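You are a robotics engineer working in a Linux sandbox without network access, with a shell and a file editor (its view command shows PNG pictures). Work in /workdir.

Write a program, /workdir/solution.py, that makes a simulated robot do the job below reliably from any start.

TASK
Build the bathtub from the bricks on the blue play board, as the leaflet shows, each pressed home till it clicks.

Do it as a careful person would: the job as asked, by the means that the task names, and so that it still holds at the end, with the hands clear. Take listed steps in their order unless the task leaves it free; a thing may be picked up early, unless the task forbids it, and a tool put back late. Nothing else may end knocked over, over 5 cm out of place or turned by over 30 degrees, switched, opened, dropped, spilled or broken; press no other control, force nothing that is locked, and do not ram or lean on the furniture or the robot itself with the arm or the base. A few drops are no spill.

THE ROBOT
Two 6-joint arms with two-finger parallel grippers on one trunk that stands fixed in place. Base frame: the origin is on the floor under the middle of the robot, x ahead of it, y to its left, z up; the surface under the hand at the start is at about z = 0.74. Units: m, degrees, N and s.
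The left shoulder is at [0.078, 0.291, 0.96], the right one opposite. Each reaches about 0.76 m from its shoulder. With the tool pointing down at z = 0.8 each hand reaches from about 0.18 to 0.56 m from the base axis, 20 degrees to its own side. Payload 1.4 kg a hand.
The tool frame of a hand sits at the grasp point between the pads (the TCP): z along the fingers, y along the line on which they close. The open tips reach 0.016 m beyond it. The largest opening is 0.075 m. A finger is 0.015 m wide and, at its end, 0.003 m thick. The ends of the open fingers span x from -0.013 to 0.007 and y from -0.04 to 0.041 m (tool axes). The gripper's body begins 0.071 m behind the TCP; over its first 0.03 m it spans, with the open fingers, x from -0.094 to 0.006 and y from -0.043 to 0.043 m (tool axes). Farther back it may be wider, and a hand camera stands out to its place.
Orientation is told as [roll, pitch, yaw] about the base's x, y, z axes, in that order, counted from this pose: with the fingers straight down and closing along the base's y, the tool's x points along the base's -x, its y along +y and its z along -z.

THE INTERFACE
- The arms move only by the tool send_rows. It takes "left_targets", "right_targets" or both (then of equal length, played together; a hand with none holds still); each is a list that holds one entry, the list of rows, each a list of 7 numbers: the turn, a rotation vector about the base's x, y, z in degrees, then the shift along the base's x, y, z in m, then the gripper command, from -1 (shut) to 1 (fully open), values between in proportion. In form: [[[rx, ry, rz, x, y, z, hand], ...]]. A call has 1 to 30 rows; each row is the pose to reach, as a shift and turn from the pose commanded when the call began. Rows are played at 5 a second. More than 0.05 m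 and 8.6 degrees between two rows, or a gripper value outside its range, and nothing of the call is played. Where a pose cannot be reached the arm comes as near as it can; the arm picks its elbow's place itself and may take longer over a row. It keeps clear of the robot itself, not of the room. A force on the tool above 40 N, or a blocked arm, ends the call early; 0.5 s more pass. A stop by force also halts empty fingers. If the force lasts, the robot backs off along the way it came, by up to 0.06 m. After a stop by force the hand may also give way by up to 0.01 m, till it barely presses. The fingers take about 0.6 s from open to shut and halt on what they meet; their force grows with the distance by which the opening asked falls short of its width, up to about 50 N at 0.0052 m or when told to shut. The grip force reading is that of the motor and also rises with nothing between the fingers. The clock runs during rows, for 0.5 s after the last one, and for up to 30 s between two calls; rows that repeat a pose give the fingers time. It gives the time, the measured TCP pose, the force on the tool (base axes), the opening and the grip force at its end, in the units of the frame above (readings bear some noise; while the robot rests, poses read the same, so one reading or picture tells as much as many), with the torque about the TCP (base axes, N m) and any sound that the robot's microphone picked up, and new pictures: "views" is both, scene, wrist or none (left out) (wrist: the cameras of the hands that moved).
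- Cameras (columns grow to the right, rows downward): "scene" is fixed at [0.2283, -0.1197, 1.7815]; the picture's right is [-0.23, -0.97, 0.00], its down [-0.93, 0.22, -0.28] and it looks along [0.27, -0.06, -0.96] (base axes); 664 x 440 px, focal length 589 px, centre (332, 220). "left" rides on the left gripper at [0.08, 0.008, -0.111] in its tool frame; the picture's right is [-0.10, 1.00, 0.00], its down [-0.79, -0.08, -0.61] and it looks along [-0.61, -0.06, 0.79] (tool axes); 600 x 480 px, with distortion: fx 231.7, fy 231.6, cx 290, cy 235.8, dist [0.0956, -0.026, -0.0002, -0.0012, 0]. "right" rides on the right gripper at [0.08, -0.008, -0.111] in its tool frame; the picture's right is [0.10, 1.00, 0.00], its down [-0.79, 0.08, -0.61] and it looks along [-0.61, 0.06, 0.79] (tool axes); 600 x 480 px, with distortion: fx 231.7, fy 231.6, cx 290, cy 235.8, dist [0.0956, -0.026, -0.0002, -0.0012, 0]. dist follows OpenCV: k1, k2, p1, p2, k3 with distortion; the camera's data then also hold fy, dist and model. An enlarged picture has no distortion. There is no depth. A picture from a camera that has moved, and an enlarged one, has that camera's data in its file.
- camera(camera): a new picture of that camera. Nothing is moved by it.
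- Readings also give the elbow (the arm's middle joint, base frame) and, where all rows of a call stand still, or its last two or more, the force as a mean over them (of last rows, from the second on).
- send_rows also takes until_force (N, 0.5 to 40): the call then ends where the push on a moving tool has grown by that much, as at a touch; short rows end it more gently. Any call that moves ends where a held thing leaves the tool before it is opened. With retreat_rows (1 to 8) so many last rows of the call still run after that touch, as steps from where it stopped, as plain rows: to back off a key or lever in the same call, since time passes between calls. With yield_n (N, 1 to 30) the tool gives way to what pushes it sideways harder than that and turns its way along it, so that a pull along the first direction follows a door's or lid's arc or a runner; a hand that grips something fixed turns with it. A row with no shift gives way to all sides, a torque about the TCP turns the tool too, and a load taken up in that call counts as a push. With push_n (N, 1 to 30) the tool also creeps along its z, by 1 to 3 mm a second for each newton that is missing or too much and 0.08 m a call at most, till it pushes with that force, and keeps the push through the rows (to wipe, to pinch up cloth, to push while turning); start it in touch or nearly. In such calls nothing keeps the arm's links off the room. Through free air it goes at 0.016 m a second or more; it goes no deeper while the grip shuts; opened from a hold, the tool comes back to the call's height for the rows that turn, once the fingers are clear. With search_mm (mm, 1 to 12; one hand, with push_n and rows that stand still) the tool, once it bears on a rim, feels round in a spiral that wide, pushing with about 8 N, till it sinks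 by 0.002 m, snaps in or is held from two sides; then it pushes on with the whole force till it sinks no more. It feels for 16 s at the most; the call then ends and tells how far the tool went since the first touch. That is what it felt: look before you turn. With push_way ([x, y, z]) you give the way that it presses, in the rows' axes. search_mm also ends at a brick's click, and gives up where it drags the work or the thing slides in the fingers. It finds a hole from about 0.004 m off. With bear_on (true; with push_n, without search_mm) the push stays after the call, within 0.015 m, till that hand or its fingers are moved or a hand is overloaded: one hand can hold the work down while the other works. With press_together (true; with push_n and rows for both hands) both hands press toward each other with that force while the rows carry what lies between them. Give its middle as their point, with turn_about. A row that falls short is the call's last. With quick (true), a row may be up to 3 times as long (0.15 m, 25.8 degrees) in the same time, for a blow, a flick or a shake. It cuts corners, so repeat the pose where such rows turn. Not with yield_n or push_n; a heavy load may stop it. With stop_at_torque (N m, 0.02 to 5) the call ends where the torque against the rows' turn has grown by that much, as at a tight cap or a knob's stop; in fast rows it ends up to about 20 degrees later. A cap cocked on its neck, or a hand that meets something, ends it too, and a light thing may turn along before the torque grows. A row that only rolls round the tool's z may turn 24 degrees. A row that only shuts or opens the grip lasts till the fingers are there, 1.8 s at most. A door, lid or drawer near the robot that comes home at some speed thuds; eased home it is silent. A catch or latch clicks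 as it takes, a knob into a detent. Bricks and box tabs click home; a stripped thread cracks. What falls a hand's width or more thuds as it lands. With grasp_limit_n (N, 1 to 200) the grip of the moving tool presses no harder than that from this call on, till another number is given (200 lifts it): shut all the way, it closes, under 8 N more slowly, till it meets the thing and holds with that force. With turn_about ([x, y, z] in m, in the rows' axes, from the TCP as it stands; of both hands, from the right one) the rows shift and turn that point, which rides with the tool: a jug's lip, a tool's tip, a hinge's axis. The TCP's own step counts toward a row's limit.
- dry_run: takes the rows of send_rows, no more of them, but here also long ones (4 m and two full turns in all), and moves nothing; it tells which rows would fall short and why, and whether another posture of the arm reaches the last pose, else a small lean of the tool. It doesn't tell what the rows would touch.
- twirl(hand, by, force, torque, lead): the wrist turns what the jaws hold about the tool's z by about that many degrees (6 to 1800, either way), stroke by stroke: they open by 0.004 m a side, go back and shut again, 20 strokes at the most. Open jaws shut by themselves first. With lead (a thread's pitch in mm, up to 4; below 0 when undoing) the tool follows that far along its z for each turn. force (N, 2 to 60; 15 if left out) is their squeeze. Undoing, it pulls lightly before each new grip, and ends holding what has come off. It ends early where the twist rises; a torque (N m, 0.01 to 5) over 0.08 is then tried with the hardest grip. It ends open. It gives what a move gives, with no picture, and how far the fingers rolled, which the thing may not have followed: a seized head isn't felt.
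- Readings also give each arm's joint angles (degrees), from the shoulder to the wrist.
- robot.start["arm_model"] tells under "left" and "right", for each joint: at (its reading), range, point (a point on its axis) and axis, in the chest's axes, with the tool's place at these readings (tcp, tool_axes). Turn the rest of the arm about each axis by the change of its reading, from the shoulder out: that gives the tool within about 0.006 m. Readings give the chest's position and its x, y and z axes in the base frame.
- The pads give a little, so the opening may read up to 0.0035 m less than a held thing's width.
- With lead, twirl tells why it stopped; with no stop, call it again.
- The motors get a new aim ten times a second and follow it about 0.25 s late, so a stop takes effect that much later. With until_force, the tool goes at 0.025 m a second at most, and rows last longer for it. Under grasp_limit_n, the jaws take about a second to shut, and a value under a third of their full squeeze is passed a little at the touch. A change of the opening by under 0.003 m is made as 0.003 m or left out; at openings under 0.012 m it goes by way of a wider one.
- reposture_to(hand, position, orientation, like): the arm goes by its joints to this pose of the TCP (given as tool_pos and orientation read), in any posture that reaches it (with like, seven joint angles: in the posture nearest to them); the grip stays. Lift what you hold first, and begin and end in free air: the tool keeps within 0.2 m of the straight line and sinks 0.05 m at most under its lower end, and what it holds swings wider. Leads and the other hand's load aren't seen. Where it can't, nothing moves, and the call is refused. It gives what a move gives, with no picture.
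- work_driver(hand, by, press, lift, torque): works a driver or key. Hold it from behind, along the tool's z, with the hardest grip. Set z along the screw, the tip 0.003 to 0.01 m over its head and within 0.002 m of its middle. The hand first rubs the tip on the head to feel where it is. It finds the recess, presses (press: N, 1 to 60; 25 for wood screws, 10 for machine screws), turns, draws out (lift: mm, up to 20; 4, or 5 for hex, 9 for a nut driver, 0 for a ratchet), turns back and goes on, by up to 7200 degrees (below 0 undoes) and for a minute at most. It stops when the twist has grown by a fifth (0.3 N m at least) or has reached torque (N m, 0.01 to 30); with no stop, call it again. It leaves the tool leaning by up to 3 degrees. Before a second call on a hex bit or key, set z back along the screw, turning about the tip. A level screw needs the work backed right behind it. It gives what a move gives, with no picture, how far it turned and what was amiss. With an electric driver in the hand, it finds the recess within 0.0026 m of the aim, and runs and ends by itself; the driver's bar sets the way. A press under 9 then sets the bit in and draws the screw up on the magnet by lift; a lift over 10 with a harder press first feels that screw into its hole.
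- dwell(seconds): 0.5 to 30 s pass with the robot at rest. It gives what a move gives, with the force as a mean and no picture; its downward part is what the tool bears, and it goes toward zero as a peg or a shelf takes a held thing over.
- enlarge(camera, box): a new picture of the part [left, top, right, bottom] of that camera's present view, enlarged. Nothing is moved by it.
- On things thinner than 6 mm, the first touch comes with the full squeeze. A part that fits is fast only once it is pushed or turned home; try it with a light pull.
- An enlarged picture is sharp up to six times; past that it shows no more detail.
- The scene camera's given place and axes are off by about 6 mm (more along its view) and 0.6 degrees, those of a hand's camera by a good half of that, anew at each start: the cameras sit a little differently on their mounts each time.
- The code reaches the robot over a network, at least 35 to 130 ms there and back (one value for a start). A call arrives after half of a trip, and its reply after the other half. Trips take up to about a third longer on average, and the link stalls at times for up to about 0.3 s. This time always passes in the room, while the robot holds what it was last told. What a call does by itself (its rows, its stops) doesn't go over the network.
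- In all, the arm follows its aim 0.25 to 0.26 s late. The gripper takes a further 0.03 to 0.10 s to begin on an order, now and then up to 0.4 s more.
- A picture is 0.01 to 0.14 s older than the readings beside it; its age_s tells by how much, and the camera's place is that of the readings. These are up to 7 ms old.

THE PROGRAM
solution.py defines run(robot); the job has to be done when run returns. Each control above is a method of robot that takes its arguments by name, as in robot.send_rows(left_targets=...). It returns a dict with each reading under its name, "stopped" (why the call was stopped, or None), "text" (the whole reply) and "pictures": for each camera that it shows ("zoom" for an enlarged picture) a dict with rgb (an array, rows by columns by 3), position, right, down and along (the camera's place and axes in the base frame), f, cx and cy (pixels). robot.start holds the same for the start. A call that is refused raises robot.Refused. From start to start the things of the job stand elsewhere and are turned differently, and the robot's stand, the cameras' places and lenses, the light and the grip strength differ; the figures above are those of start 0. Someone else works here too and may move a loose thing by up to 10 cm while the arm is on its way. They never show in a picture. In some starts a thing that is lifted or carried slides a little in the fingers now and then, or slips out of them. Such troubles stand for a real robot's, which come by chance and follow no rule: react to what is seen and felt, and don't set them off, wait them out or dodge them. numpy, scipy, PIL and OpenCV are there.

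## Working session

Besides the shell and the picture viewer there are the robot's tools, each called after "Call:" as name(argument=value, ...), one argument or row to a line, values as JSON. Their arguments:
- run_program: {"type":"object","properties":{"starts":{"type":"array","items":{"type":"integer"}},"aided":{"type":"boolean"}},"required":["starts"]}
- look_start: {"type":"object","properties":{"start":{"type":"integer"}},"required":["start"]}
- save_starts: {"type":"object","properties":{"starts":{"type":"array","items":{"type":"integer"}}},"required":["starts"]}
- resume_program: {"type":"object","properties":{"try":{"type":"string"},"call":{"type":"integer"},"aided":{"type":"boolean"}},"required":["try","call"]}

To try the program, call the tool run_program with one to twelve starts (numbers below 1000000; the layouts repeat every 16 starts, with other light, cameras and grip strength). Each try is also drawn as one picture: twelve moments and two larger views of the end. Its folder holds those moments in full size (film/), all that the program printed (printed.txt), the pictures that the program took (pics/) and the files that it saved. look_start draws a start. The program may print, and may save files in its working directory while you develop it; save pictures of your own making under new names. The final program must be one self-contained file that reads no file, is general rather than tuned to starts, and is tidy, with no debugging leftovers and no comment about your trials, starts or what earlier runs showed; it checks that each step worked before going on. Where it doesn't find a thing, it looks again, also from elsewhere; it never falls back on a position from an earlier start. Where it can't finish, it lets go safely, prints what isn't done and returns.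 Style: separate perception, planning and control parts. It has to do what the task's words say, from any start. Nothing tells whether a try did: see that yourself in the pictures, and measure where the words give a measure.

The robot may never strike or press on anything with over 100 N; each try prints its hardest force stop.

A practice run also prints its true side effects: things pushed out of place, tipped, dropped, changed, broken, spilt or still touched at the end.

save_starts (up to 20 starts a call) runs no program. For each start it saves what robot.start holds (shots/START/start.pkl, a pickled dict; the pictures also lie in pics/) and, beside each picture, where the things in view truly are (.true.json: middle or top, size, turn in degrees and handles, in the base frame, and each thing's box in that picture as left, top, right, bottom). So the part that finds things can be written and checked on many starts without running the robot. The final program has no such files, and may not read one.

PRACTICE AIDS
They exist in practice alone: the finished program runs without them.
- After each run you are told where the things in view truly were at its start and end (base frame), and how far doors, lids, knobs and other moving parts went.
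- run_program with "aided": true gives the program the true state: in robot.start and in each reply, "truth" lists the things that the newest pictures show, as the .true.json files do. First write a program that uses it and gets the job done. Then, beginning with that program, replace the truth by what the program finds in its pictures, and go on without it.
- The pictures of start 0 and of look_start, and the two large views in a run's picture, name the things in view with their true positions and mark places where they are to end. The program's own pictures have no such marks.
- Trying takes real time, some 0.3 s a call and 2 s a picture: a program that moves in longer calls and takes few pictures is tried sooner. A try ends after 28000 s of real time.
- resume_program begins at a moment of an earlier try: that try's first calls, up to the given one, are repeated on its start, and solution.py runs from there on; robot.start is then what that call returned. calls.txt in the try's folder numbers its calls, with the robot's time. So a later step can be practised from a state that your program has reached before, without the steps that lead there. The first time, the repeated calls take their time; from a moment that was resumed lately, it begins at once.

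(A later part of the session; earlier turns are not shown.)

```bash
cd /workdir/dev; cat g3_survey.py
```

```text
# =============================================================================
# Perception: finding bricks and the board from above
# =============================================================================

SCALE = 2.0
STUD_LEVEL = BOARD + 17
VIEW_LIMITS = np.array([310, 200])


@cache
def model_of(kind):
    return Model([(kind, pose())], 1.5 if kind.studs_x < 6 else 2.0, 16 if len(kind.studs) < 10 else 12)


@cache
def tub_model(count):
    """The base with the first so many bricks of the leaflet on it."""
    return Model([(BASE, pose())] + [(step.kind, step.place) for step in LEAFLET[:count]])


@dataclass(eq=False)
class Part:
    """A brick, or the base with all that is built on it, somewhere in the room."""

    kind: Kind
    place: np.ndarray
    model: Model
    evidence: float = 0.0
    level: bool = False
    fresh: bool = False
    view: object = None

    @property
    def middle(self):
        return apply(self.place, [0, 0, self.kind.height / 2])

    @property
    def tilt(self):
        return angle_between(self.place[:3, 2], Z)

    @property
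    def outline(self):
        return cv2.convexHull(apply(self.place, self.kind.corners)[:, :2].astype(np.float32))

    def overlaps(self, other):
        if self.kind == other.kind and norm(self.middle - other.middle) < 24:
            return True
        shared = cv2.intersectConvexConvex(self.outline, other.outline)[0]
        return shared > 0.3 * min(cv2.contourArea(self.outline), cv2.contourArea(other.outline))


def top_view(tiles, camera):
    """Join pictures from one camera pose into one that looks straight down from there."""
    f = SCALE * (camera[2, 3] - STUD_LEVEL)
    axes = turn(heading(camera[:3, 0]) * Z) @ np.diag([1.0, -1, -1])
    to_view = axes.T @ camera[:3, :3]
    rays = np.vstack([tile.ray(np.array([[0, 0], [0, 1], [1, 0], [1, 1]]) * tile.size) for tile in tiles]) @ to_view.T
    corners = np.clip(f * rays[:, :2] / np.maximum(rays[:, 2:], 0.05), -VIEW_LIMITS * SCALE, VIEW_LIMITS * SCALE)
    origin, size = corners.min(0), tuple(np.ptp(corners, axis=0).astype(int))
    lens = np.array([[f, 0, -origin[0]], [0, f, -origin[1]], [0, 0, 1]])
    canvas, covered = np.zeros((*size[::-1], 3), np.float32), np.zeros(size[::-1], bool)
    for tile in tiles:
        warp = lens @ to_view @ np.linalg.inv([[tile.f, 0, tile.centre[0]], [0, tile.f, tile.centre[1]], [0, 0, 1]])
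        colours = cv2.warpPerspective(tile.rgb, warp, size, flags=cv2.INTER_CUBIC, borderMode=cv2.BORDER_REPLICATE)
        valid = cv2.warpPerspective(1 - tile.blocked, warp, size, flags=cv2.INTER_NEAREST) > 0
        shared = valid & covered
        gain = canvas[shared].mean(0) / colours[shared].mean(0) if shared.sum() > 200 else 1.0
        canvas[valid & ~covered] = (colours * gain)[valid & ~covered]
        covered |= valid
    view = Picture(np.clip(canvas, 0, 255).astype(np.uint8), f, -origin, pose(axes, camera[:3, 3]))
    view.blocked = cv2.dilate((~covered).astype(np.uint8), np.ones((7, 7), np.uint8))
    return view


def on_level(view, pixels, height):
    """The points of the room that show at these pixels, if they lie at this height."""
    rays = view.ray(pixels) @ view.camera[:3, :3].T
    return view.camera[:3, 3] + rays * (height - view.camera[2, 3]) / rays[..., 2:]


def hue(colour):
    colour = np.asarray(colour, float) + 4
    return colour / colour.sum(-1, keepdims=True)


def find_studs(view):
    """Pixels and colours of the studs in a top view: a dark hole inside a round rim."""
    log = np.log(view.smooth)
    gx, gy = cv2.Sobel(log, cv2.CV_32F, 1, 0, scale=1 / 8), cv2.Sobel(log, cv2.CV_32F, 0, 1, scale=1 / 8)
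    mean = np.ones((1, 3), np.float32) / 3
    xx, yy, xy, gx, gy = [cv2.transform(v, mean) for v in (gx * gx, gy * gy, gx * gy, gx, gy)]
    weight = ((view.blocked == 0) / (xx + yy + 0.02 ** 2)).astype(np.float32)
    y, x = np.mgrid[-13:14, -13:14] / SCALE
    angle, score = np.arctan2(y, x), 0
    for field, radius, pattern in ((0.7 * gx * weight ** 0.5, HOLE_RADIUS, np.cos(angle)),
                                   (0.7 * gy * weight ** 0.5, HOLE_RADIUS, np.sin(angle)),
                                   (0.3 * (xx - yy) * weight, STUD_RADIUS, np.cos(2 * angle)),
                                   (0.6 * xy * weight, STUD_RADIUS, np.sin(2 * angle))):
        ring = np.exp(-0.5 * ((np.hypot(x, y) - radius) / 0.35) ** 2)
        score = score + cv2.filter2D(field, -1, (ring * pattern / ring.sum()).astype(np.float32))
    rows, columns = np.nonzero((score >= cv2.dilate(score, np.ones((29, 29), np.uint8))) & (score > 0.57))
    return np.c_[columns, rows].astype(float), cv2.blur(view.rgb, (13, 13))[rows, columns]


def stud_grids(pixels, colours):
    """Studs of one colour on a common grid, each group as their numbers and their cells."""
    points, hues = pixels / SCALE, hue(colours)
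    alike = np.linalg.norm(hues[:, None] - hues, axis=2) < 0.1
    misfit = np.abs(np.linalg.norm(points[:, None] - points, axis=2) - PITCH) + 99 * ~alike
    grids = []
    for first, second in sorted(zip(*np.nonzero(np.triu(misfit < 2.5))), key=misfit.__getitem__):
        if any(first in cells and second in cells for cells in grids):
            continue
        along = points[second] - points[first]
        axes = np.array([along, PITCH * unit(along[::-1] * [1, -1])])
        cells, queue = {first: np.zeros(2, int)}, [first]
        for stud in queue:
            for move in ((1, 0), (-1, 0), (0, 1), (0, -1), (2, 0), (-2, 0)):
                miss = np.linalg.norm(points - points[stud] - move @ axes, axis=1) + 99 * ~alike[stud]
                if miss.min() < 2.5 and miss.argmin() not in cells:
                    cells[miss.argmin()] = cells[stud] + move
                    queue.append(miss.argmin())
        grids.append(cells)
    grids += [{i: np.zeros(2, int)} for i in range(len(points)) if not any(i in cells for cells in grids)]
    return [(list(cells), np.array(list(cells.values()))) for cells in grids]


def grid_places(view, kind, model, pixels, cells):
    """Level poses of a brick that explain a grid of studs and leave no stud in plain view unfound."""
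    top = kind.height + STUD_HEIGHT
    points = on_level(view, pixels, BOARD + top)[:, :2] @ [1, 1j]
    studs = kind.studs + top * Z
    for quarter in range(4 if len(model.members) > 1 else 2 if kind.symmetry == 180 else 1):
        grid = PITCH * (cells @ [1, 1j]) * 1j ** quarter
        grid -= grid.real.min() + 1j * grid.imag.min()
        yaw = np.angle(np.vdot(grid - grid.mean(), points - points.mean()))
        for corner in studs[:, :2] @ [1, 1j]:
            own = grid + corner
            if own.real.max() < kind.half[0] and own.imag.max() < kind.half[1]:
                origin = points.mean() - own.mean() * np.exp(1j * yaw)
                place = pose(turn(np.degrees(yaw) * Z), (origin.real, origin.imag, BOARD))
                shown = view.usable(view.project(apply(inverse(view.camera) @ place, studs)), 10)
                shown &= ~model.hides(studs, apply(inverse(place), view.camera[:3, 3]))
                if len(cells) >= max(0.72 * shown.sum(), 0.5 * min(len(studs), 24)):
                    yield place


def fit_part(view, kind, model, place, level=False):
    """Fit a part near a pose in the room; its evidence is the share of its edges that the picture shows."""
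    back = inverse(view.camera)
    shifts, turns = ((20, 20, 0.3), (0.2, 0.2, 20)) if level else ((20, 20, 6), (6, 6, 20))
    fit = refine(view, model, back @ place, (8, 6, 4, 4, 3, 2, 2), prior=belief(back @ place, back[:3, :3], shifts, turns))
    evidence = fit.support.sum() / len(model.seen_from(inverse(fit.place)[:3, 3]))
    return Part(kind, view.camera @ fit.place, model, evidence, level, True, view), fit


def find_upright(view, built):
    """All bricks of a top view that show their studs, each with its fit."""
    pixels, colours = find_studs(view)
    found = {}
    for members, cells in stud_grids(pixels, colours):
        colour = np.median(hue(colours[members]), axis=0)
        for kind in KINDS:
            if norm(colour - hue(COLOURS[kind.colour])) < 0.14:
                model = tub_model(built) if kind == BASE else model_of(kind)
                for place in grid_places(view, kind, model, pixels[members], cells):
                    part, fit = fit_part(view, kind, model, place)
                    if fit.score < 0.78 and kind != BASE:
                        top = shift(*apply(place, kind.height * Z))
                        leaning = top @ spin(Y, -16) @ inverse(top) @ place
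                        part, fit = max((part, fit), fit_part(view, kind, model, leaning), key=lambda f: f[1].score)
                    if fit.score > 0.6 and part.evidence > (0.25 if kind == BASE else 0.5):
                        found[part] = fit
    return {part: found[part] for part in without_doubles(found)}


def find_again(view, part):
    """A known part, if the view shows it at or near its place."""
    back = inverse(view.camera)
    place = back @ part.place
    fit = track(view, part.model, place, 14, belief(place, back[:3, :3], (10, 10, 3), (1, 1, 4)))
    evidence = fit.support.sum() / len(part.model.seen_from(inverse(fit.place)[:3, 3]))
    again = Part(part.kind, view.camera @ fit.place, part.model, evidence - 0.1, part.level, True, view)
    if part.level:
        sight = again.middle - view.camera[:3, 3]
        again.place = shift(*sight * (part.middle[2] - again.middle[2]) / sight[2]) @ again.place
    return [again] if evidence > 0.55 and (part.kind == BASE or has_colour(view, again)) else []


def cover(view, parts):
    """A mask of the pixels that these parts take up."""
    mask = np.zeros_like(view.blocked)
    for part in parts:
        for kind, place in part.model.members:
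            corners = kind.corners + np.sign(kind.corners - Z) * [1.5, 1.5, 0] + (kind.corners * Z > 0) * STUD_HEIGHT
            pixels = view.project(apply(inverse(view.camera) @ part.place @ place, corners))
            cv2.fillConvexPoly(mask, cv2.convexHull(np.clip(pixels, -1e4, 1e4).round().astype(np.int32)), 1)
    return mask


def has_colour(view, part):
    colours = view.smooth[(cover(view, [part]) > view.blocked)] - 14
    errors = np.linalg.norm(hue(colours) - hue(COLOURS[part.kind.colour]), axis=1)
    return len(colours) > 0 and np.percentile(errors, 30) < 0.11


def find_toppled(view, kind, known, board):
    """Bricks of a kind that lie on a side or on their studs, away from the known parts."""
    masked = Picture(view.rgb, view.f, view.centre, view.camera)
    masked.blocked = view.blocked | cover(view, known)
    back, model, guesses = inverse(view.camera), model_of(kind), []
    attitudes = [spin(X, 180)] + [spin(X, 90), spin(Y, 90)][:(kind.height == BRICK) + (kind.studs_x == 2 * kind.studs_y)]
    middle = on_level(view, view.size / 2, TABLE)
    for attitude in attitudes:
        for yaw in np.arange(0, 360, min(15, 180 / kind.half[0])):
            place = set_on(spin(Z, yaw) @ attitude, kind, (*middle[:2], (TABLE + BOARD) / 2))
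            rows = model.seen_from(apply(inverse(place), middle + 5000 * Z))
            upper = apply(place, rows[:, :3])[:, 2] > apply(place, model.centre)[2] - 3
            rows = rows[upper & (np.abs(rows[:, 3:6] @ place[2, :3]) < 0.5)]
            table = slide(masked, rows[::1 + len(rows) // 120], back @ place, view.size.max() / 2, 4)
            guesses += [(value, view.camera @ moved_in_view(view, model, back @ place, pixels))
                        for value, pixels in peaks(table, 2, 4)]
    found = []
    for _, place in sorted(guesses, key=lambda guess: -guess[0])[:12]:
        for level in (False, True):
            part = Part(kind, place, model)
            part, _ = fit_part(masked, kind, model, settled(part, board, view.camera[:3, 3]), level)
            place = part.place
        if part.evidence > 0.55 and has_colour(masked, part):
            found.append(part)
    return without_doubles(found)


def set_on(place, kind, spot):
    """The pose with this orientation that has the brick's middle over a spot and its lowest point on it."""
    points = np.vstack([kind.corners, kind.studs + (kind.height + STUD_HEIGHT) * Z]) @ place[:3, :3].T
    return pose(place[:3, :3], np.asarray(spot) - np.r_[points[:8, :2].mean(0), points[:, 2].min()])


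def up_axis(place):
    """The axis of a brick's own frame that points most nearly upward."""
    index = np.abs(place[2, :3]).argmax()
    return np.eye(3)[index] * np.sign(place[2, index])


def settled(part, board, eye):
    """A part's pose, set level on the ground along the line of sight."""
    place = part.place
    if part.kind.round and abs(place[2, 2]) < 0.7:
        place = place @ spin(Z, heading(place[2, :2]) - 90)
    place = pose(turn_onto(place[:3, :3] @ up_axis(place), Z) @ place[:3, :3])
    ground = float(board.ground(part.middle))
    height = Part(part.kind, set_on(place, part.kind, ground * Z), part.model).middle[2]
    middle = eye + (part.middle - eye) * (height - eye[2]) / (part.middle[2] - eye[2])
    return set_on(place, part.kind, (*middle[:2], ground))


def grounded(view, part, board):
    """The part level on its ground, unless the view plainly shows it leaning."""
    place = settled(part, board, view.camera[:3, 3])
    level, _ = fit_part(view, part.kind, part.model, place, level=True)
    if level.evidence > part.evidence - 0.03 or part.tilt < 2.5:
        level.place = settled(level, board, view.camera[:3, 3])
        return level
    rise = TABLE - apply(part.place, part.kind.corners)[:, 2].min()
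    if rise > -6:
        sight = part.middle - view.camera[:3, 3]
        part.place = shift(*sight * rise / sight[2]) @ part.place
    return part


def without_doubles(parts):
    kept = []
    for part in sorted(parts, key=lambda p: (p.kind != BASE, -p.evidence - 0.3 * p.fresh)):
        if not any(part.overlaps(other) for other in kept):
            kept.append(part)
    return kept


def levelling(sightings, pivot, spreads):
    """The rise and the tilt about the pivot that set parts level on their ground.

    A sighting is a pose, its information matrix in the room's axes, and the height of its ground."""
    terms = []
    for place, information, ground in sightings:
        spread = 4 * np.linalg.inv(information + 1e-3 * np.eye(6))[2:5, 2:5] + np.diag([0.3, 0.1, 0.1]) ** 2
        x, y = np.radians(place[:2, 3] - pivot[:2])
        terms.append((np.array([[1, y, -x], [0, 1, 0], [0, 0, 1]]), np.linalg.inv(spread),
                      np.r_[ground - place[2, 3], turn_of(turn_onto(place[:3, 2], Z))[:2]]))
    change = np.zeros(3)
    for width in (30, 15, 8, 4, 3, 3):
        matrix, pull = np.diag(np.asarray(spreads, float) ** -2), np.zeros(3)
        for jacobian, weight, miss in terms:
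            rest = miss - jacobian @ change
            weight = weight / (1 + rest @ weight @ rest / width ** 2)
            matrix, pull = matrix + jacobian.T @ weight @ jacobian, pull + jacobian.T @ weight @ miss
        change = np.linalg.solve(matrix, pull)
    return shift(*pivot + change[0] * Z) @ pose(turn([*change[1:], 0])) @ shift(*-pivot)


def in_room_axes(information, camera):
    axes = np.kron(np.eye(2), camera[:3, :3])
    return axes @ information @ axes.T


@dataclass
class Board:
    """The play board: its front and back edges as lines x(y), and its ends."""

    front: np.ndarray
    back: np.ndarray
    ends: tuple

    def ground(self, points):
        x, y = np.asarray(points)[..., 0], np.asarray(points)[..., 1]
        inside = (x > np.polyval(self.front, y)) & (x < np.polyval(self.back, y))
        return np.where(inside & (y > self.ends[0]) & (y < self.ends[1]), BOARD, TABLE)


def board_rim(view, parts):
    """Points of the room where the blue board meets the table, each with its outward direction."""
    free = (view.blocked | cv2.dilate(cover(view, parts), np.ones((9, 9), np.uint8))) == 0
    smooth = cv2.blur(view.smooth, (5, 5))
    blueness = np.log(smooth[..., 2] / smooth[..., 0])
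    neutral = blueness[free & (np.abs(blueness) < 0.25)]
    blue = free & (blueness > (np.median(neutral) if len(neutral) else 0) + 0.24)
    blue = cv2.morphologyEx(blue.astype(np.uint8), cv2.MORPH_OPEN, np.ones((21, 21), np.uint8))
    table = cv2.morphologyEx((free & (blue == 0)).astype(np.uint8), cv2.MORPH_OPEN, np.ones((15, 15), np.uint8))
    rows, columns = np.nonzero(blue & cv2.dilate(table, np.ones((3, 3), np.uint8)))
    soft = cv2.blur(table.astype(np.float32) - blue, (15, 15))
    outward = unit(np.c_[cv2.Sobel(soft, -1, 1, 0)[rows, columns], cv2.Sobel(soft, -1, 0, 1)[rows, columns]])
    return np.c_[on_level(view, np.c_[columns, rows], BOARD)[:, :2], outward @ view.camera[:2, :2].T]


def find_board(rims):
    rim = np.vstack(rims)
    lines = []
    for side in (-1, 1):
        points = rim[side * rim[:, 2] > 0.95]
        if len(points) < 200:
            return None
        line = np.array([0, np.median(points[:, 0])])
        for width in (25, 10):
            near = points[np.abs(points[:, 0] - np.polyval(line, points[:, 1])) < width]
            line = np.polyfit(near[:, 1], near[:, 0], 1)
        lines.append((line, near[:, 1]))
    return Board(lines[0][0], lines[1][0], tuple(np.percentile(np.r_[lines[0][1], lines[1][1]], (0.5, 99.5))))


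def track(picture, model, place, reach, prior, screens=(), turns=(0,)):
    """Find a model within reach (mm) of a pose in the camera's frame, also turned about the room's upright."""
    centre, upright = apply(place, model.centre), picture.camera[2, :3]
    pixels = reach * picture.f / centre[2]
    step = 2 if pixels < 40 else 4
    guesses = []
    for angle in turns:
        guess = shift(*centre) @ spin(upright, angle) @ shift(*-centre) @ place
        rows = visible_edges(picture, model, guess, screens)
        rows = rows[::1 + len(rows) // 700]
        table = slide(picture, rows, guess, pixels, step, np.where(rows[:, 6] == OUTLINE, 2.0, 1.0))
        guesses += [(value, moved_in_view(picture, model, guess, offset))
                    for value, offset in peaks(table, 3, step)]
    guesses.sort(key=lambda guess: -guess[0])
    best = None
    for _, guess in guesses[:5]:
        fit = refine(picture, model, guess, (10, 7, 5, 4, 3, 2, 2), screens, (guess, prior[1]))
        if best is None or fit.score > best.score:
            best = fit
        if best.score > 0.8 or reach < 7 and best.score > 0.6:
            break
    return best


class Reading:
    """Where a brick is seen from its place. Its distance from the camera is less sure than its direction."""

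    def __init__(self, step, seat, place, eye):
        self.step, self.place, self.error = step, place, difference(place, seat)
        self.error[5] *= step.kind.symmetry > 1
        sight = apply(place, step.kind.height * Z) - eye
        self.slope = sight[:2] / -sight[2]
        studs = np.vstack(footings(step)) @ seat[:3, :3].T
        self.seat, self.lean = seat, float(-np.cross(np.radians(self.error[3:]), studs)[:, 2].min())
        self.twist = float(np.radians(abs(self.error[5])) * np.linalg.norm(studs, axis=1).max())

    def middle_of(self, studs):
        return apply(self.seat, studs.mean(0))

    def aside(self, height):
        """How far the brick is to the side of its place, if it truly is this high over it."""
        return self.error[:2] + (self.error[2] - height) * self.slope

    def miss(self, level):
        """The error (x, y, z, yaw) of a brick that rests on this level."""
        return np.r_[self.aside(level + self.lean), 0, self.error[5] * (self.twist > 0.12)]

    @property
    def centred_height(self):
        """How high the brick is over its place, if the studs centre it."""
        return float(self.error[2] + self.error[:2] @ self.slope / (self.slope @ self.slope))

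    def may_be_engaged(self, bias, doubt, highest=3.95):
        """Whether the studs may be inside the brick; its height reads too high by bias, give or take doubt."""
        low, high = self.error[2] - bias - doubt, min(self.error[2] - bias + doubt, highest + self.lean / 2)
        return low < high and self.twist < 0.45 and norm(self.aside(np.clip(self.centred_height, low, high))) < 0.33

    def is_home(self, clicked):
        return self.centred_height + self.lean < (1.5 if clicked else 0.6)
```

```bash
cd /workdir/dev; cat g2_kin.py g4_plan.py
```

```text
# =============================================================================
# Planning: reach, clearance, grasps and routes
# =============================================================================

POINTING_DOWN = np.diag([-1.0, 1.0, -1.0])


class Kinematics:
    """Joint angles to tool pose and back, for an arm whose joints 2 to 4 are parallel."""

    def __init__(self, model, chest):
        used = [i for i, (low, high) in enumerate(model["range"]) if high > low]
        self.rest, self.limits = np.array(model["at"])[used], np.array(model["range"])[used]
        self.points = 1000 * np.array(model["point"])[used] + chest
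        self.axes = unit(np.array(model["axis"])[used])
        self.tool = pose(Rotation.from_matrix(np.array(model["tool_axes"]).T).as_matrix(),
                         1000 * np.array(model["tcp"]) + chest)
        self.foot = self.points[0, :2]
        self.wrist = self.points[4] + self.axes[4] * ((self.points[5] - self.points[4]) @ self.axes[4])
        self.outward = np.cross(self.axes[1], Z)
        self.wrist_in_tool = apply(inverse(self.tool), self.wrist)
        self.reach = np.linalg.norm(np.diff([*self.points[1:4], self.wrist], axis=0), axis=1).sum()

    def forward(self, angles):
        result = np.eye(4)
        for point, axis, angle in zip(self.points, self.axes, angles - self.rest):
            rotation = turn(axis * angle)
            result = result @ pose(rotation, point - rotation @ point)
        return result @ self.tool

    def bearing(self, tool):
        return heading(tool[:2, 3] - self.foot)

    def torques(self, angles, point, force):
        """The joints' torques (N m) with which the tool exerts a force at a point."""
        result, chain = [], np.eye(4)
        for origin, axis, angle in zip(self.points, self.axes, angles - self.rest):
            result.append(chain[:3, :3] @ axis @ np.cross(point - apply(chain, origin), force) / 1000)
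            rotation = turn(axis * angle)
            chain = chain @ pose(rotation, origin - rotation @ origin)
        return np.array(result)

    def _flat(self, v):
        return complex(v @ self.outward, -v[2])

    @staticmethod
    def _swing(axis, a, b):
        return np.degrees(np.arctan2(axis @ np.cross(a, b), a @ b - (a @ axis) * (b @ axis)))

    def solve(self, tool):
        """Joint angles with the elbow up, and the arm's reserve of length (below 0: out of reach)."""
        motion = tool @ inverse(self.tool)
        wrist = apply(motion, self.wrist) - self.points[0]
        pan = wrap(heading(wrist) - heading(self.wrist - self.points[0]))
        back = turn(-pan * Z)
        rotation, wrist = back @ motion[:3, :3], back @ wrist + self.points[0]
        bend, lean, roll = self.axes[1], self.axes[4], self.axes[5]
        aim = rotation @ roll
        side = np.sign(bend @ np.cross(lean, roll))
        fifth = side * np.degrees(np.arcsin(np.clip(aim @ bend, -1, 1)) - np.arcsin(roll @ bend))
        pitch = self._swing(bend, turn(lean * fifth) @ roll, aim)
        sixth = self._swing(roll, lean, (turn(bend * pitch) @ turn(lean * fifth)).T @ rotation @ lean)
        upper, lower = self._flat(self.points[2] - self.points[1]), self._flat(self.points[3] - self.points[2])
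        span = self._flat(wrist - turn(bend * pitch) @ (self.wrist - self.points[3]) - self.points[1])
        cosine = (abs(span) ** 2 - abs(upper) ** 2 - abs(lower) ** 2) / (2 * abs(upper) * abs(lower))
        third = np.arccos(np.clip(cosine, -1, 1)) - np.angle(lower / upper)
        second, third = np.degrees([np.angle(span / (upper + lower * np.exp(1j * third))), third])
        angles = self.rest + [pan * self.axes[0, 2], second, third, pitch - second - third, fifth, sixth]
        angles[3:] = wrap(angles[3:])
        return angles, abs(upper) + abs(lower) - abs(span)

    def within_reach(self, tool):
        """A quick test that rules out poses whose wrist is plainly too far away."""
        wrist = apply(tool, self.wrist_in_tool) - self.points[0]
        shoulder = self.points[1] - self.points[0]
        return np.hypot(norm(wrist[:2]) - norm(shoulder[:2]), wrist[2] - shoulder[2]) < self.reach - 15

    def margin(self, tool):
        """How far the pose is from the arm's limits, in degrees or, for its length, millimetres."""
        angles, reserve = self.solve(tool)
        return min(reserve, (angles - self.limits[:, 0]).min(), (self.limits[:, 1] - angles).min())


def read_pose(reply, side):
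    rotation = Rotation.from_euler("xyz", reply[side + "_orientation"], degrees=True).as_matrix()
    return pose(rotation @ POINTING_DOWN, 1000 * np.array(reply[side + "_tool_pos"]))



def straight(start, goal, pace):
    """Poses on the straight way to the goal, at most pace millimetres apart."""
    step = difference(goal, start)
    count = int(max(norm(step[:3]), 5 * norm(step[3:])) / pace) + 1
    return [blend(start, goal, (i + 1) / count) for i in range(count)]


def swing(arm, start, goal):
    """Joint angles from start to goal, easing in and out."""
    step = difference(arm.pose_at(goal), arm.pose_at(start))
    count = int(max(norm(step[:3]) / 32, norm(step[3:]) / 5.5, np.abs(goal - start).max() / 7)) + 2
    shares = np.arange(1, count + 1) / count
    return [start + (goal - start) * (0.6 * share + 0.2 * (1 - np.cos(np.pi * share))) for share in shares]


LOOKOUTS = {"left": (-14, -36), "right": (20, -4, -28)}


def lookout(arm, bearing):
    """A pose high over the table from which the hand's camera looks nearly straight down."""
    side = 90 if arm.side == "right" else -90
    return shift(*arm.kinematics.foot) @ spin(Z, bearing) @ pose(
        turn(side * Z) @ turn(22 * Y) @ POINTING_DOWN, (385, 0, TABLE + 215))


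def resting(arm):
    """A pose out of the other arm's way."""
    return shift(*arm.kinematics.foot) @ spin(Z, -25 if arm.side == "right" else 20) @ pose(
        POINTING_DOWN, (270, 0, TABLE + 190))


def pad_points(heights, spacing):
    """Points (x, z) spread over a finger's inner face, and the finger's thickness there."""
    points = []
    for z in heights:
        back = FINGER_TIP_BACK[0] - 0.84 * (TIP - z)
        thickness = np.interp(z, *np.array([FINGER_ROOT, FINGER_KINK, FINGER_TIP_OUTER]).T[:0:-1])
        points += [(x, thickness, z) for x in np.linspace(back, 6.2, int((6.2 - back) / spacing) + 2)]
    return np.array(points)


PAD = pad_points(np.arange(TIP, -8, -0.75), 0.75) * [1, 0, 1]
FINGER = np.vstack([pad_points((16, 13, 10, 6, 2), 4), pad_points((-4, -11, -18, -26, -38, -50, -62), 9)])
HOUSING = np.array([*product(np.linspace(-92, 4, 7), np.linspace(-48, 48, 7), [-73]),
                    *product((66, 80, 94), (-20, 0, 20), (-97, -125)),
                    *product((-45, 0, 40), (-40, 0, 40), [-125])])


def gripper_points(opening):
    """Points on the gripper's skin in the tool's frame, and the extra room that each one needs."""
    fingers = np.vstack([on_finger(FINGER * [1, face, 1], opening, side) for face in (0, 1) for side in (-1, 1)])
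    points = np.vstack([fingers, HOUSING])
    return points, np.clip(-points[:, 2] / 12, 0, 7)


@dataclass
class Scene:
    """What is known of the table: the board, the loose bricks, and the base with what is built on it."""

    board: Board = None
    loose: list = field(default_factory=list)
    tub: Part = None

    @property
    def parts(self):
        return self.loose + [self.tub] * (self.tub is not None)

    def without(self, part):
        return Scene(self.board, [p for p in self.loose if p is not part], None if self.tub is part else self.tub)

    def missing(self, built):
        """The kinds of which fewer are known than the rest of the leaflet needs."""
        needed = [BASE] + [step.kind for step in LEAFLET[built:]]
        return [kind for kind in KINDS if sum(part.kind == kind for part in self.parts) < needed.count(kind)]

    def take_in(self, view, seen, built):
        """Replace what was known of the area that a view covers by what is seen there."""
        back = inverse(view.camera)
        kept = []
        for part in self.parts:
            if part.fresh or not view.usable(view.project(apply(back @ part.place, part.kind.corners)), 12).all():
                kept.append(part)
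            elif not any(part.kind == other.kind and part.overlaps(other) for other in seen):
                kept += find_again(view, part)
        needed = [BASE] + [step.kind for step in LEAFLET[built:]]
        self.loose, self.tub = [], None
        for part in without_doubles(kept + seen):
            if part.kind in needed:
                needed.remove(part.kind)
                if part.kind == BASE:
                    self.tub = part
                else:
                    self.loose.append(part)

    def gap(self, points, room=0.0):
        """The least distance of the points from any part, less the room that they need."""
        least, room = 40.0, np.broadcast_to(room, len(points))
        for part in self.parts:
            local = apply(inverse(part.place), points)
            near = ((local > part.model.low - least) & (local < part.model.high + least)).all(1)
            if near.any():
                least = min(least, (part.model.distance(local[near]) - room[near]).min())
        return least

    def admits(self, tool, opening, gap):
        """Whether the gripper is clear of the parts, of the ground and of what stands behind the board."""
        points, room = gripper_points(opening)
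        points = apply(tool, points)
        behind = points[:, 0] - np.polyval(self.board.back, points[:, 1]) - 0.2 * (points[:, 2] - TABLE)
        above = points[:, 2] - room - self.board.ground(points - [3, 0, 0])
        return behind.max() < 28 and above.min() > -1.5 and self.gap(points, room) >= gap


@dataclass(frozen=True, eq=False)
class Grasp:
    """The tool's pose in a brick's frame before and after the fingers shut, and how wide they are."""

    hold: np.ndarray
    shut: np.ndarray
    width: float
    opening: float
    by_studs: bool
    lands: bool
    cost: float


def grips(kind, up, closing):
    """Ways to pinch a brick along one of its axes: (width, offset, tip height, by the studs, cost)."""
    size, height = 2 * abs(kind.half @ closing), 2 * abs(kind.half @ up)
    if size < 66 and not (closing[2] and kind.round):
        heights = (0.0,) if height < 10 else (9.0, 13.0, 4.0) if up[2] > 0 else (2.5,)
        yield from ((size, 0.0, tip, False, i + 4 * (size > 60)) for i, tip in enumerate(heights))
    count = round(size / PITCH)
    if not closing[2] and up[2] >= 0 and (count > 4 or count > 2 and kind.height == PLATE):
        for first, span in product(range(1, count), (4, 2, 1)):
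            if first + span < count and (span > 1 or count == 3):
                offset = (first + span / 2 - count / 2) * PITCH
                yield ((span - 1) * PITCH + 2 * STUD_RADIUS, offset, kind.height if up[2] else 2.0, True,
                       10 + 2 * (span < 4) + 0.3 * abs(offset))


@cache
def grasps(kind, up, leaning):
    """Grasps of a brick whose own axis up points upward, the best first; leaning allows a slanted tool."""
    up, result = np.array(up), []
    middle, height = kind.height / 2 * Z, 2 * abs(kind.half @ up)
    ground = middle @ up - height / 2 - STUD_HEIGHT * (up[2] < 0)
    spread = range(0, 360, 15) if kind.round and up[2] and leaning else range(0, 360, 90)
    for closing in (turn(up * angle) @ np.roll(np.abs(up), 1) for angle in spread):
        along, square = np.cross(up, closing), closing.round() if not kind.round or not up[2] else X
        if up[2] <= 0 and square[2]:
            continue
        length = abs(kind.half @ np.cross(up, square))
        for width, offset, tip, by_studs, price in grips(kind, up, square):
            rolls = (0, -8, 8, -15, 15, -22, 22) if leaning and up[2] > 0 and height > 10 and not by_studs else (0,)
            for pitch, roll in product(range(-40, 36, 5) if leaning else (0,), rolls):
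                axes = np.c_[along, closing, -up] @ turn(pitch * Y) @ turn(roll * X)
                pad = PAD @ axes.T
                depth = pad @ up - (pad @ up).min()
                touching = pad[depth < (STUD_HEIGHT if by_studs and up[2] else min(height - tip, 12))]
                slant = np.radians(abs(roll))
                opening = width + 3.7 if by_studs else min(WIDEST, width + 12 + height * np.sin(slant))
                rise = ground + tip - (pad @ up).min() + opening / 2 * np.sin(slant)
                if by_studs and not up[2]:
                    shifts = [(kind.height - middle[2] - touching[:, 2].min()) * along[2] + (touching @ along).mean()]
                elif by_studs:
                    rows = np.unique((kind.studs @ along).round())
                    shifts = list(rows) if abs(pitch) > 5 or len(rows) == 1 else list(rows[1:] - PITCH / 2)
                else:
                    shifts = [s for s in (0, -4.2, 4.2, -14, 14, -24, 24, -36, 36) if abs(s) < length - 2]
                for slip in shifts:
                    position = (middle - up * (middle @ up) + offset * closing + rise * up
                                + (slip - (touching @ along).mean()) * along)
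                    cost = price + 0.5 * abs(pitch) + 1.2 * abs(roll) + 0.4 * abs(slip)
                    upright = pose(axes @ turn(-roll * X), position)
                    hold = pose(axes, position + (upright[:3, 2] - axes[:, 2]) @ closing * closing * (TIP - 6))
                    result.append(Grasp(hold, upright, width, opening, by_studs,
                                        tip == 0 or by_studs and up[2] > 0, cost))
    return sorted(result, key=lambda grasp: grasp.cost)


def backed_off(tool, distance):
    return tool @ shift(0, 0, -distance)


def workable(arm, scene, tool, opening, gap):
    """Whether the arm can come to this pose along the tool's axis and lift something from it."""
    return (all(arm.margin(p) > 4 for p in (tool, shift(0, 0, 14) @ tool, backed_off(tool, 40)))
            and all(scene.admits(backed_off(tool, distance), opening, gap) for distance in (0, 12, 26, 40)))


def turned(kind):
    """The turns about its upright that leave a brick as it was."""
    return [spin(Z, angle) for angle in range(0, 360, max(kind.symmetry, 15))]


def release_opening(grasp):
    return grasp.opening if grasp.by_studs else grasp.width + 3.5


@cache
def building_grasps(step):
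    """Grasps, in the frame of the step's place, that leave the fingers room among the bricks set before."""
    options = []
    for grasp in grasps(step.kind, tuple(Z), False):
        tool, gap = step.place @ grasp.hold, finger_room(step, grasp.hold, grasp)
        if gap > 1.0:
            options.append((grasp.cost + angle_between(tool[:3, 0], -Y) / 12 + 3 * max(0, 2.5 - gap), grasp))
    options.sort(key=lambda option: option[0])
    return [grasp for cost, grasp in options if cost < options[0][0] + 6]


@cache
def walls(step):
    """The bricks right beside a step's place, as (direction in the base's frame, height over the place)."""
    model, built = model_of(step.kind), tub_model(LEAFLET.index(step))
    rim = apply(step.place, model.edges[model.edges[:, 2] == 0, :3])
    found = []
    for direction in (X, -X, Y, -Y):
        heights = [height for height in (PLATE, 2 * PLATE, BRICK)
                   if built.distance(rim + 2 * direction + (height - 1) * Z).min() == 0]
        found += [(direction, max(heights))] if heights else []
    return found


@cache
def footings(step):
    """The studs that a step's brick goes onto (in the frame of its place), one array for each brick below."""
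    found = []
    for kind, place in tub_model(LEAFLET.index(step)).members:
        studs = apply(inverse(step.place) @ place, kind.studs + kind.height * Z)
        studs = studs[(np.abs(studs) < [*step.kind.half[:2], 1]).all(1)]
        found += [studs] if len(studs) else []
    return found


def finger_room(step, hold, grasp):
    """How near the fingers come to the bricks set before, when they hold a brick like this."""
    built = Scene(tub=Part(BASE, pose(), tub_model(LEAFLET.index(step))))
    return min(built.gap(apply(step.place @ hold, gripper_points(opening)[0]))
               for opening in (grasp.width - 1, release_opening(grasp)))


def plan_direct(arm, scene, part, step):
    """A grasp with which this arm can take the brick and set it, and the brick's pose that goes with it."""
    if part.tilt < 30:
        others = scene.without(part)
        for gap, grasp in product((5, 2.5, 1.2), building_grasps(step)):
            if arm.margin(scene.tub.place @ step.place @ grasp.hold) > 2:
                places = [part.place @ t for t in turned(part.kind)]
                for place in sorted(places, key=lambda p: abs(arm.angles_for(p @ grasp.hold)[5])):
                    if workable(arm, others, place @ grasp.hold, grasp.opening, gap):
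                        return grasp, place
    return None


def picks(arms, scene, part):
    """Ways to pick a part up at all, the best first, as (arm, grasp)."""
    others, up = scene.without(part), up_axis(part.place)
    near = sorted(arms, key=lambda arm: norm(arm.kinematics.foot - part.middle[:2]))
    near = [arm for arm in near if norm(arm.kinematics.foot - part.middle[:2]) < 720]
    options = grasps(part.kind, tuple(up), True)
    if up[2] <= 0:
        options = [grasp for grasp in options if abs(grasp.hold[:3, 2] @ up) < 0.85]
    for gap, grasp, arm in product((5, 2), options, near):
        tool = part.place @ grasp.hold
        if arm.kinematics.within_reach(tool) and workable(arm, others, tool, grasp.opening, gap):
            yield arm, grasp


def attitudes(part, grasp):
    """Orientations in which to set a held part down: upright, or a quarter turn nearer to it."""
    up = up_axis(part.place)
    if up[2] > 0:
        return [np.eye(3)]
    closing, tool = grasp.shut[:3, 1], grasp.shut[:3, 2]
    new_up = -unit(tool - up * (tool @ up))
    if new_up[2] < 0.9 and up[2] == 0:
        return []
    axes = np.array([closing, np.cross(new_up, closing), new_up])
    return [axes @ turn(unit(np.cross(up, new_up)) * lean) for lean in (10, 15, 20)]


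def plan_set_down(arm, scene, part, grasp, spots, yaws=range(0, 360, 20)):
    """A pose over one of the spots in which the arm can set the held part down, well clear of the others."""
    others = scene.without(part)
    body = np.vstack([part.model.edges[::6, :3], part.model.corners])
    for spot, attitude in product(spots, attitudes(part, grasp)):
        places = [set_on(pose(turn(yaw * Z) @ attitude), part.kind, spot) for yaw in yaws]
        places = [place for place in places if arm.kinematics.within_reach(place @ grasp.shut)]
        for place in sorted(places, key=lambda p: abs(arm.angles_for(p @ grasp.shut)[5]))[:4]:
            points = apply(place, body)
            if (np.ptp(scene.board.ground(np.r_[points, points + 12 * X * (spot[2] == TABLE)])) == 0 or part.kind == BASE) \
                    and others.gap(points) > (8 if part.kind == BASE else 24) \
                    and workable(arm, others, place @ grasp.shut, grasp.opening, 8):
                return place
    return None


def parking_spots(builder, scene, near):
    """Spots on the table before the board that the building arm reaches with its tool upright."""
    spots = [np.array([np.polyval(scene.board.front, y) - distance, y, TABLE])
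             for y in np.arange(*scene.board.ends, 25) for distance in (60, 110)]
    spots = [spot for spot in spots if 250 < norm(spot[:2] - builder.kinematics.foot) < 430]
    return sorted(spots, key=lambda spot: norm(spot - near))


def plan_ferry(arms, scene, part, spots, yaws=range(0, 360, 20)):
    """An arm, a grasp and a pose that bring a part to one of the spots."""
    for arm, grasp in islice(picks(arms, scene, part), 40):
        reachable = [spot for spot in spots if norm(spot[:2] - arm.kinematics.foot) < 600]
        place = plan_set_down(arm, scene, part, grasp, reachable, yaws)
        if place is not None:
            return arm, grasp, place
    return None


def sites(builder, scene):
    """Poses for the base at the board's front edge where the arm reaches all of the tub, the emptiest first."""
    options = []
    for y in np.arange(scene.board.ends[0] + 90, scene.board.ends[1] - 90, 15):
        site = pose(turn(-90 * Z), (np.polyval(scene.board.front, y) + 50, y, BOARD))
        margin = min(builder.margin(shift(0, 0, 25) @ site @ step.place @ building_grasps(step)[0].hold)
                     for step in LEAFLET)
        if margin > 3:
            options.append((len(in_the_way(scene, site)) - min(margin, 12) / 3 + abs(y - scene.tub.middle[1]) / 300, site))
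    return [site for _, site in sorted(options, key=lambda option: option[0])]


def in_the_way(scene, site):
    there = Scene(tub=Part(BASE, site, model_of(BASE)))
    return [part for part in scene.loose if there.gap(apply(part.place, part.model.edges[::4, :3])) < 16]


def raised(arm, tool, height):
    """The pose lifted to at least this height, and drawn in toward the arm as far as its reach asks."""
    tool = shift(0, 0, max(0.0, height - tool[2, 3])) @ tool
    inward = shift(*8 * unit(arm.kinematics.foot - tool[:2, 3]))
    for _ in range(25):
        if arm.margin(tool) > 2:
            break
        tool = inward @ tool
    return tool


def route(arm, scene, goal, opening, load=()):
    """Joint angles that lead to the goal over all parts; load holds points of a held part, in the tool's frame."""
    points = np.vstack([gripper_points(opening)[0], *load])
    for height in (0, *range(int(BOARD) + 60, int(BOARD) + 220, 25)):
        start, end = raised(arm, arm.pose, height), raised(arm, goal, height)
        across = swing(arm, arm.angles_for(start), arm.angles_for(end))
        swept = [apply(arm.pose_at(angles), points) for angles in across[1:-1]]
        if all(p[:, 2].min() > BOARD + 10 and scene.gap(p) > 12 for p in swept):
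            break
    up, down = [[arm.angles_for(p) for p in straight(a, b, 20)] * (norm(difference(a, b)) > 1)
                for a, b in ((arm.pose, start), (end, goal))]
    return up + across + down
```

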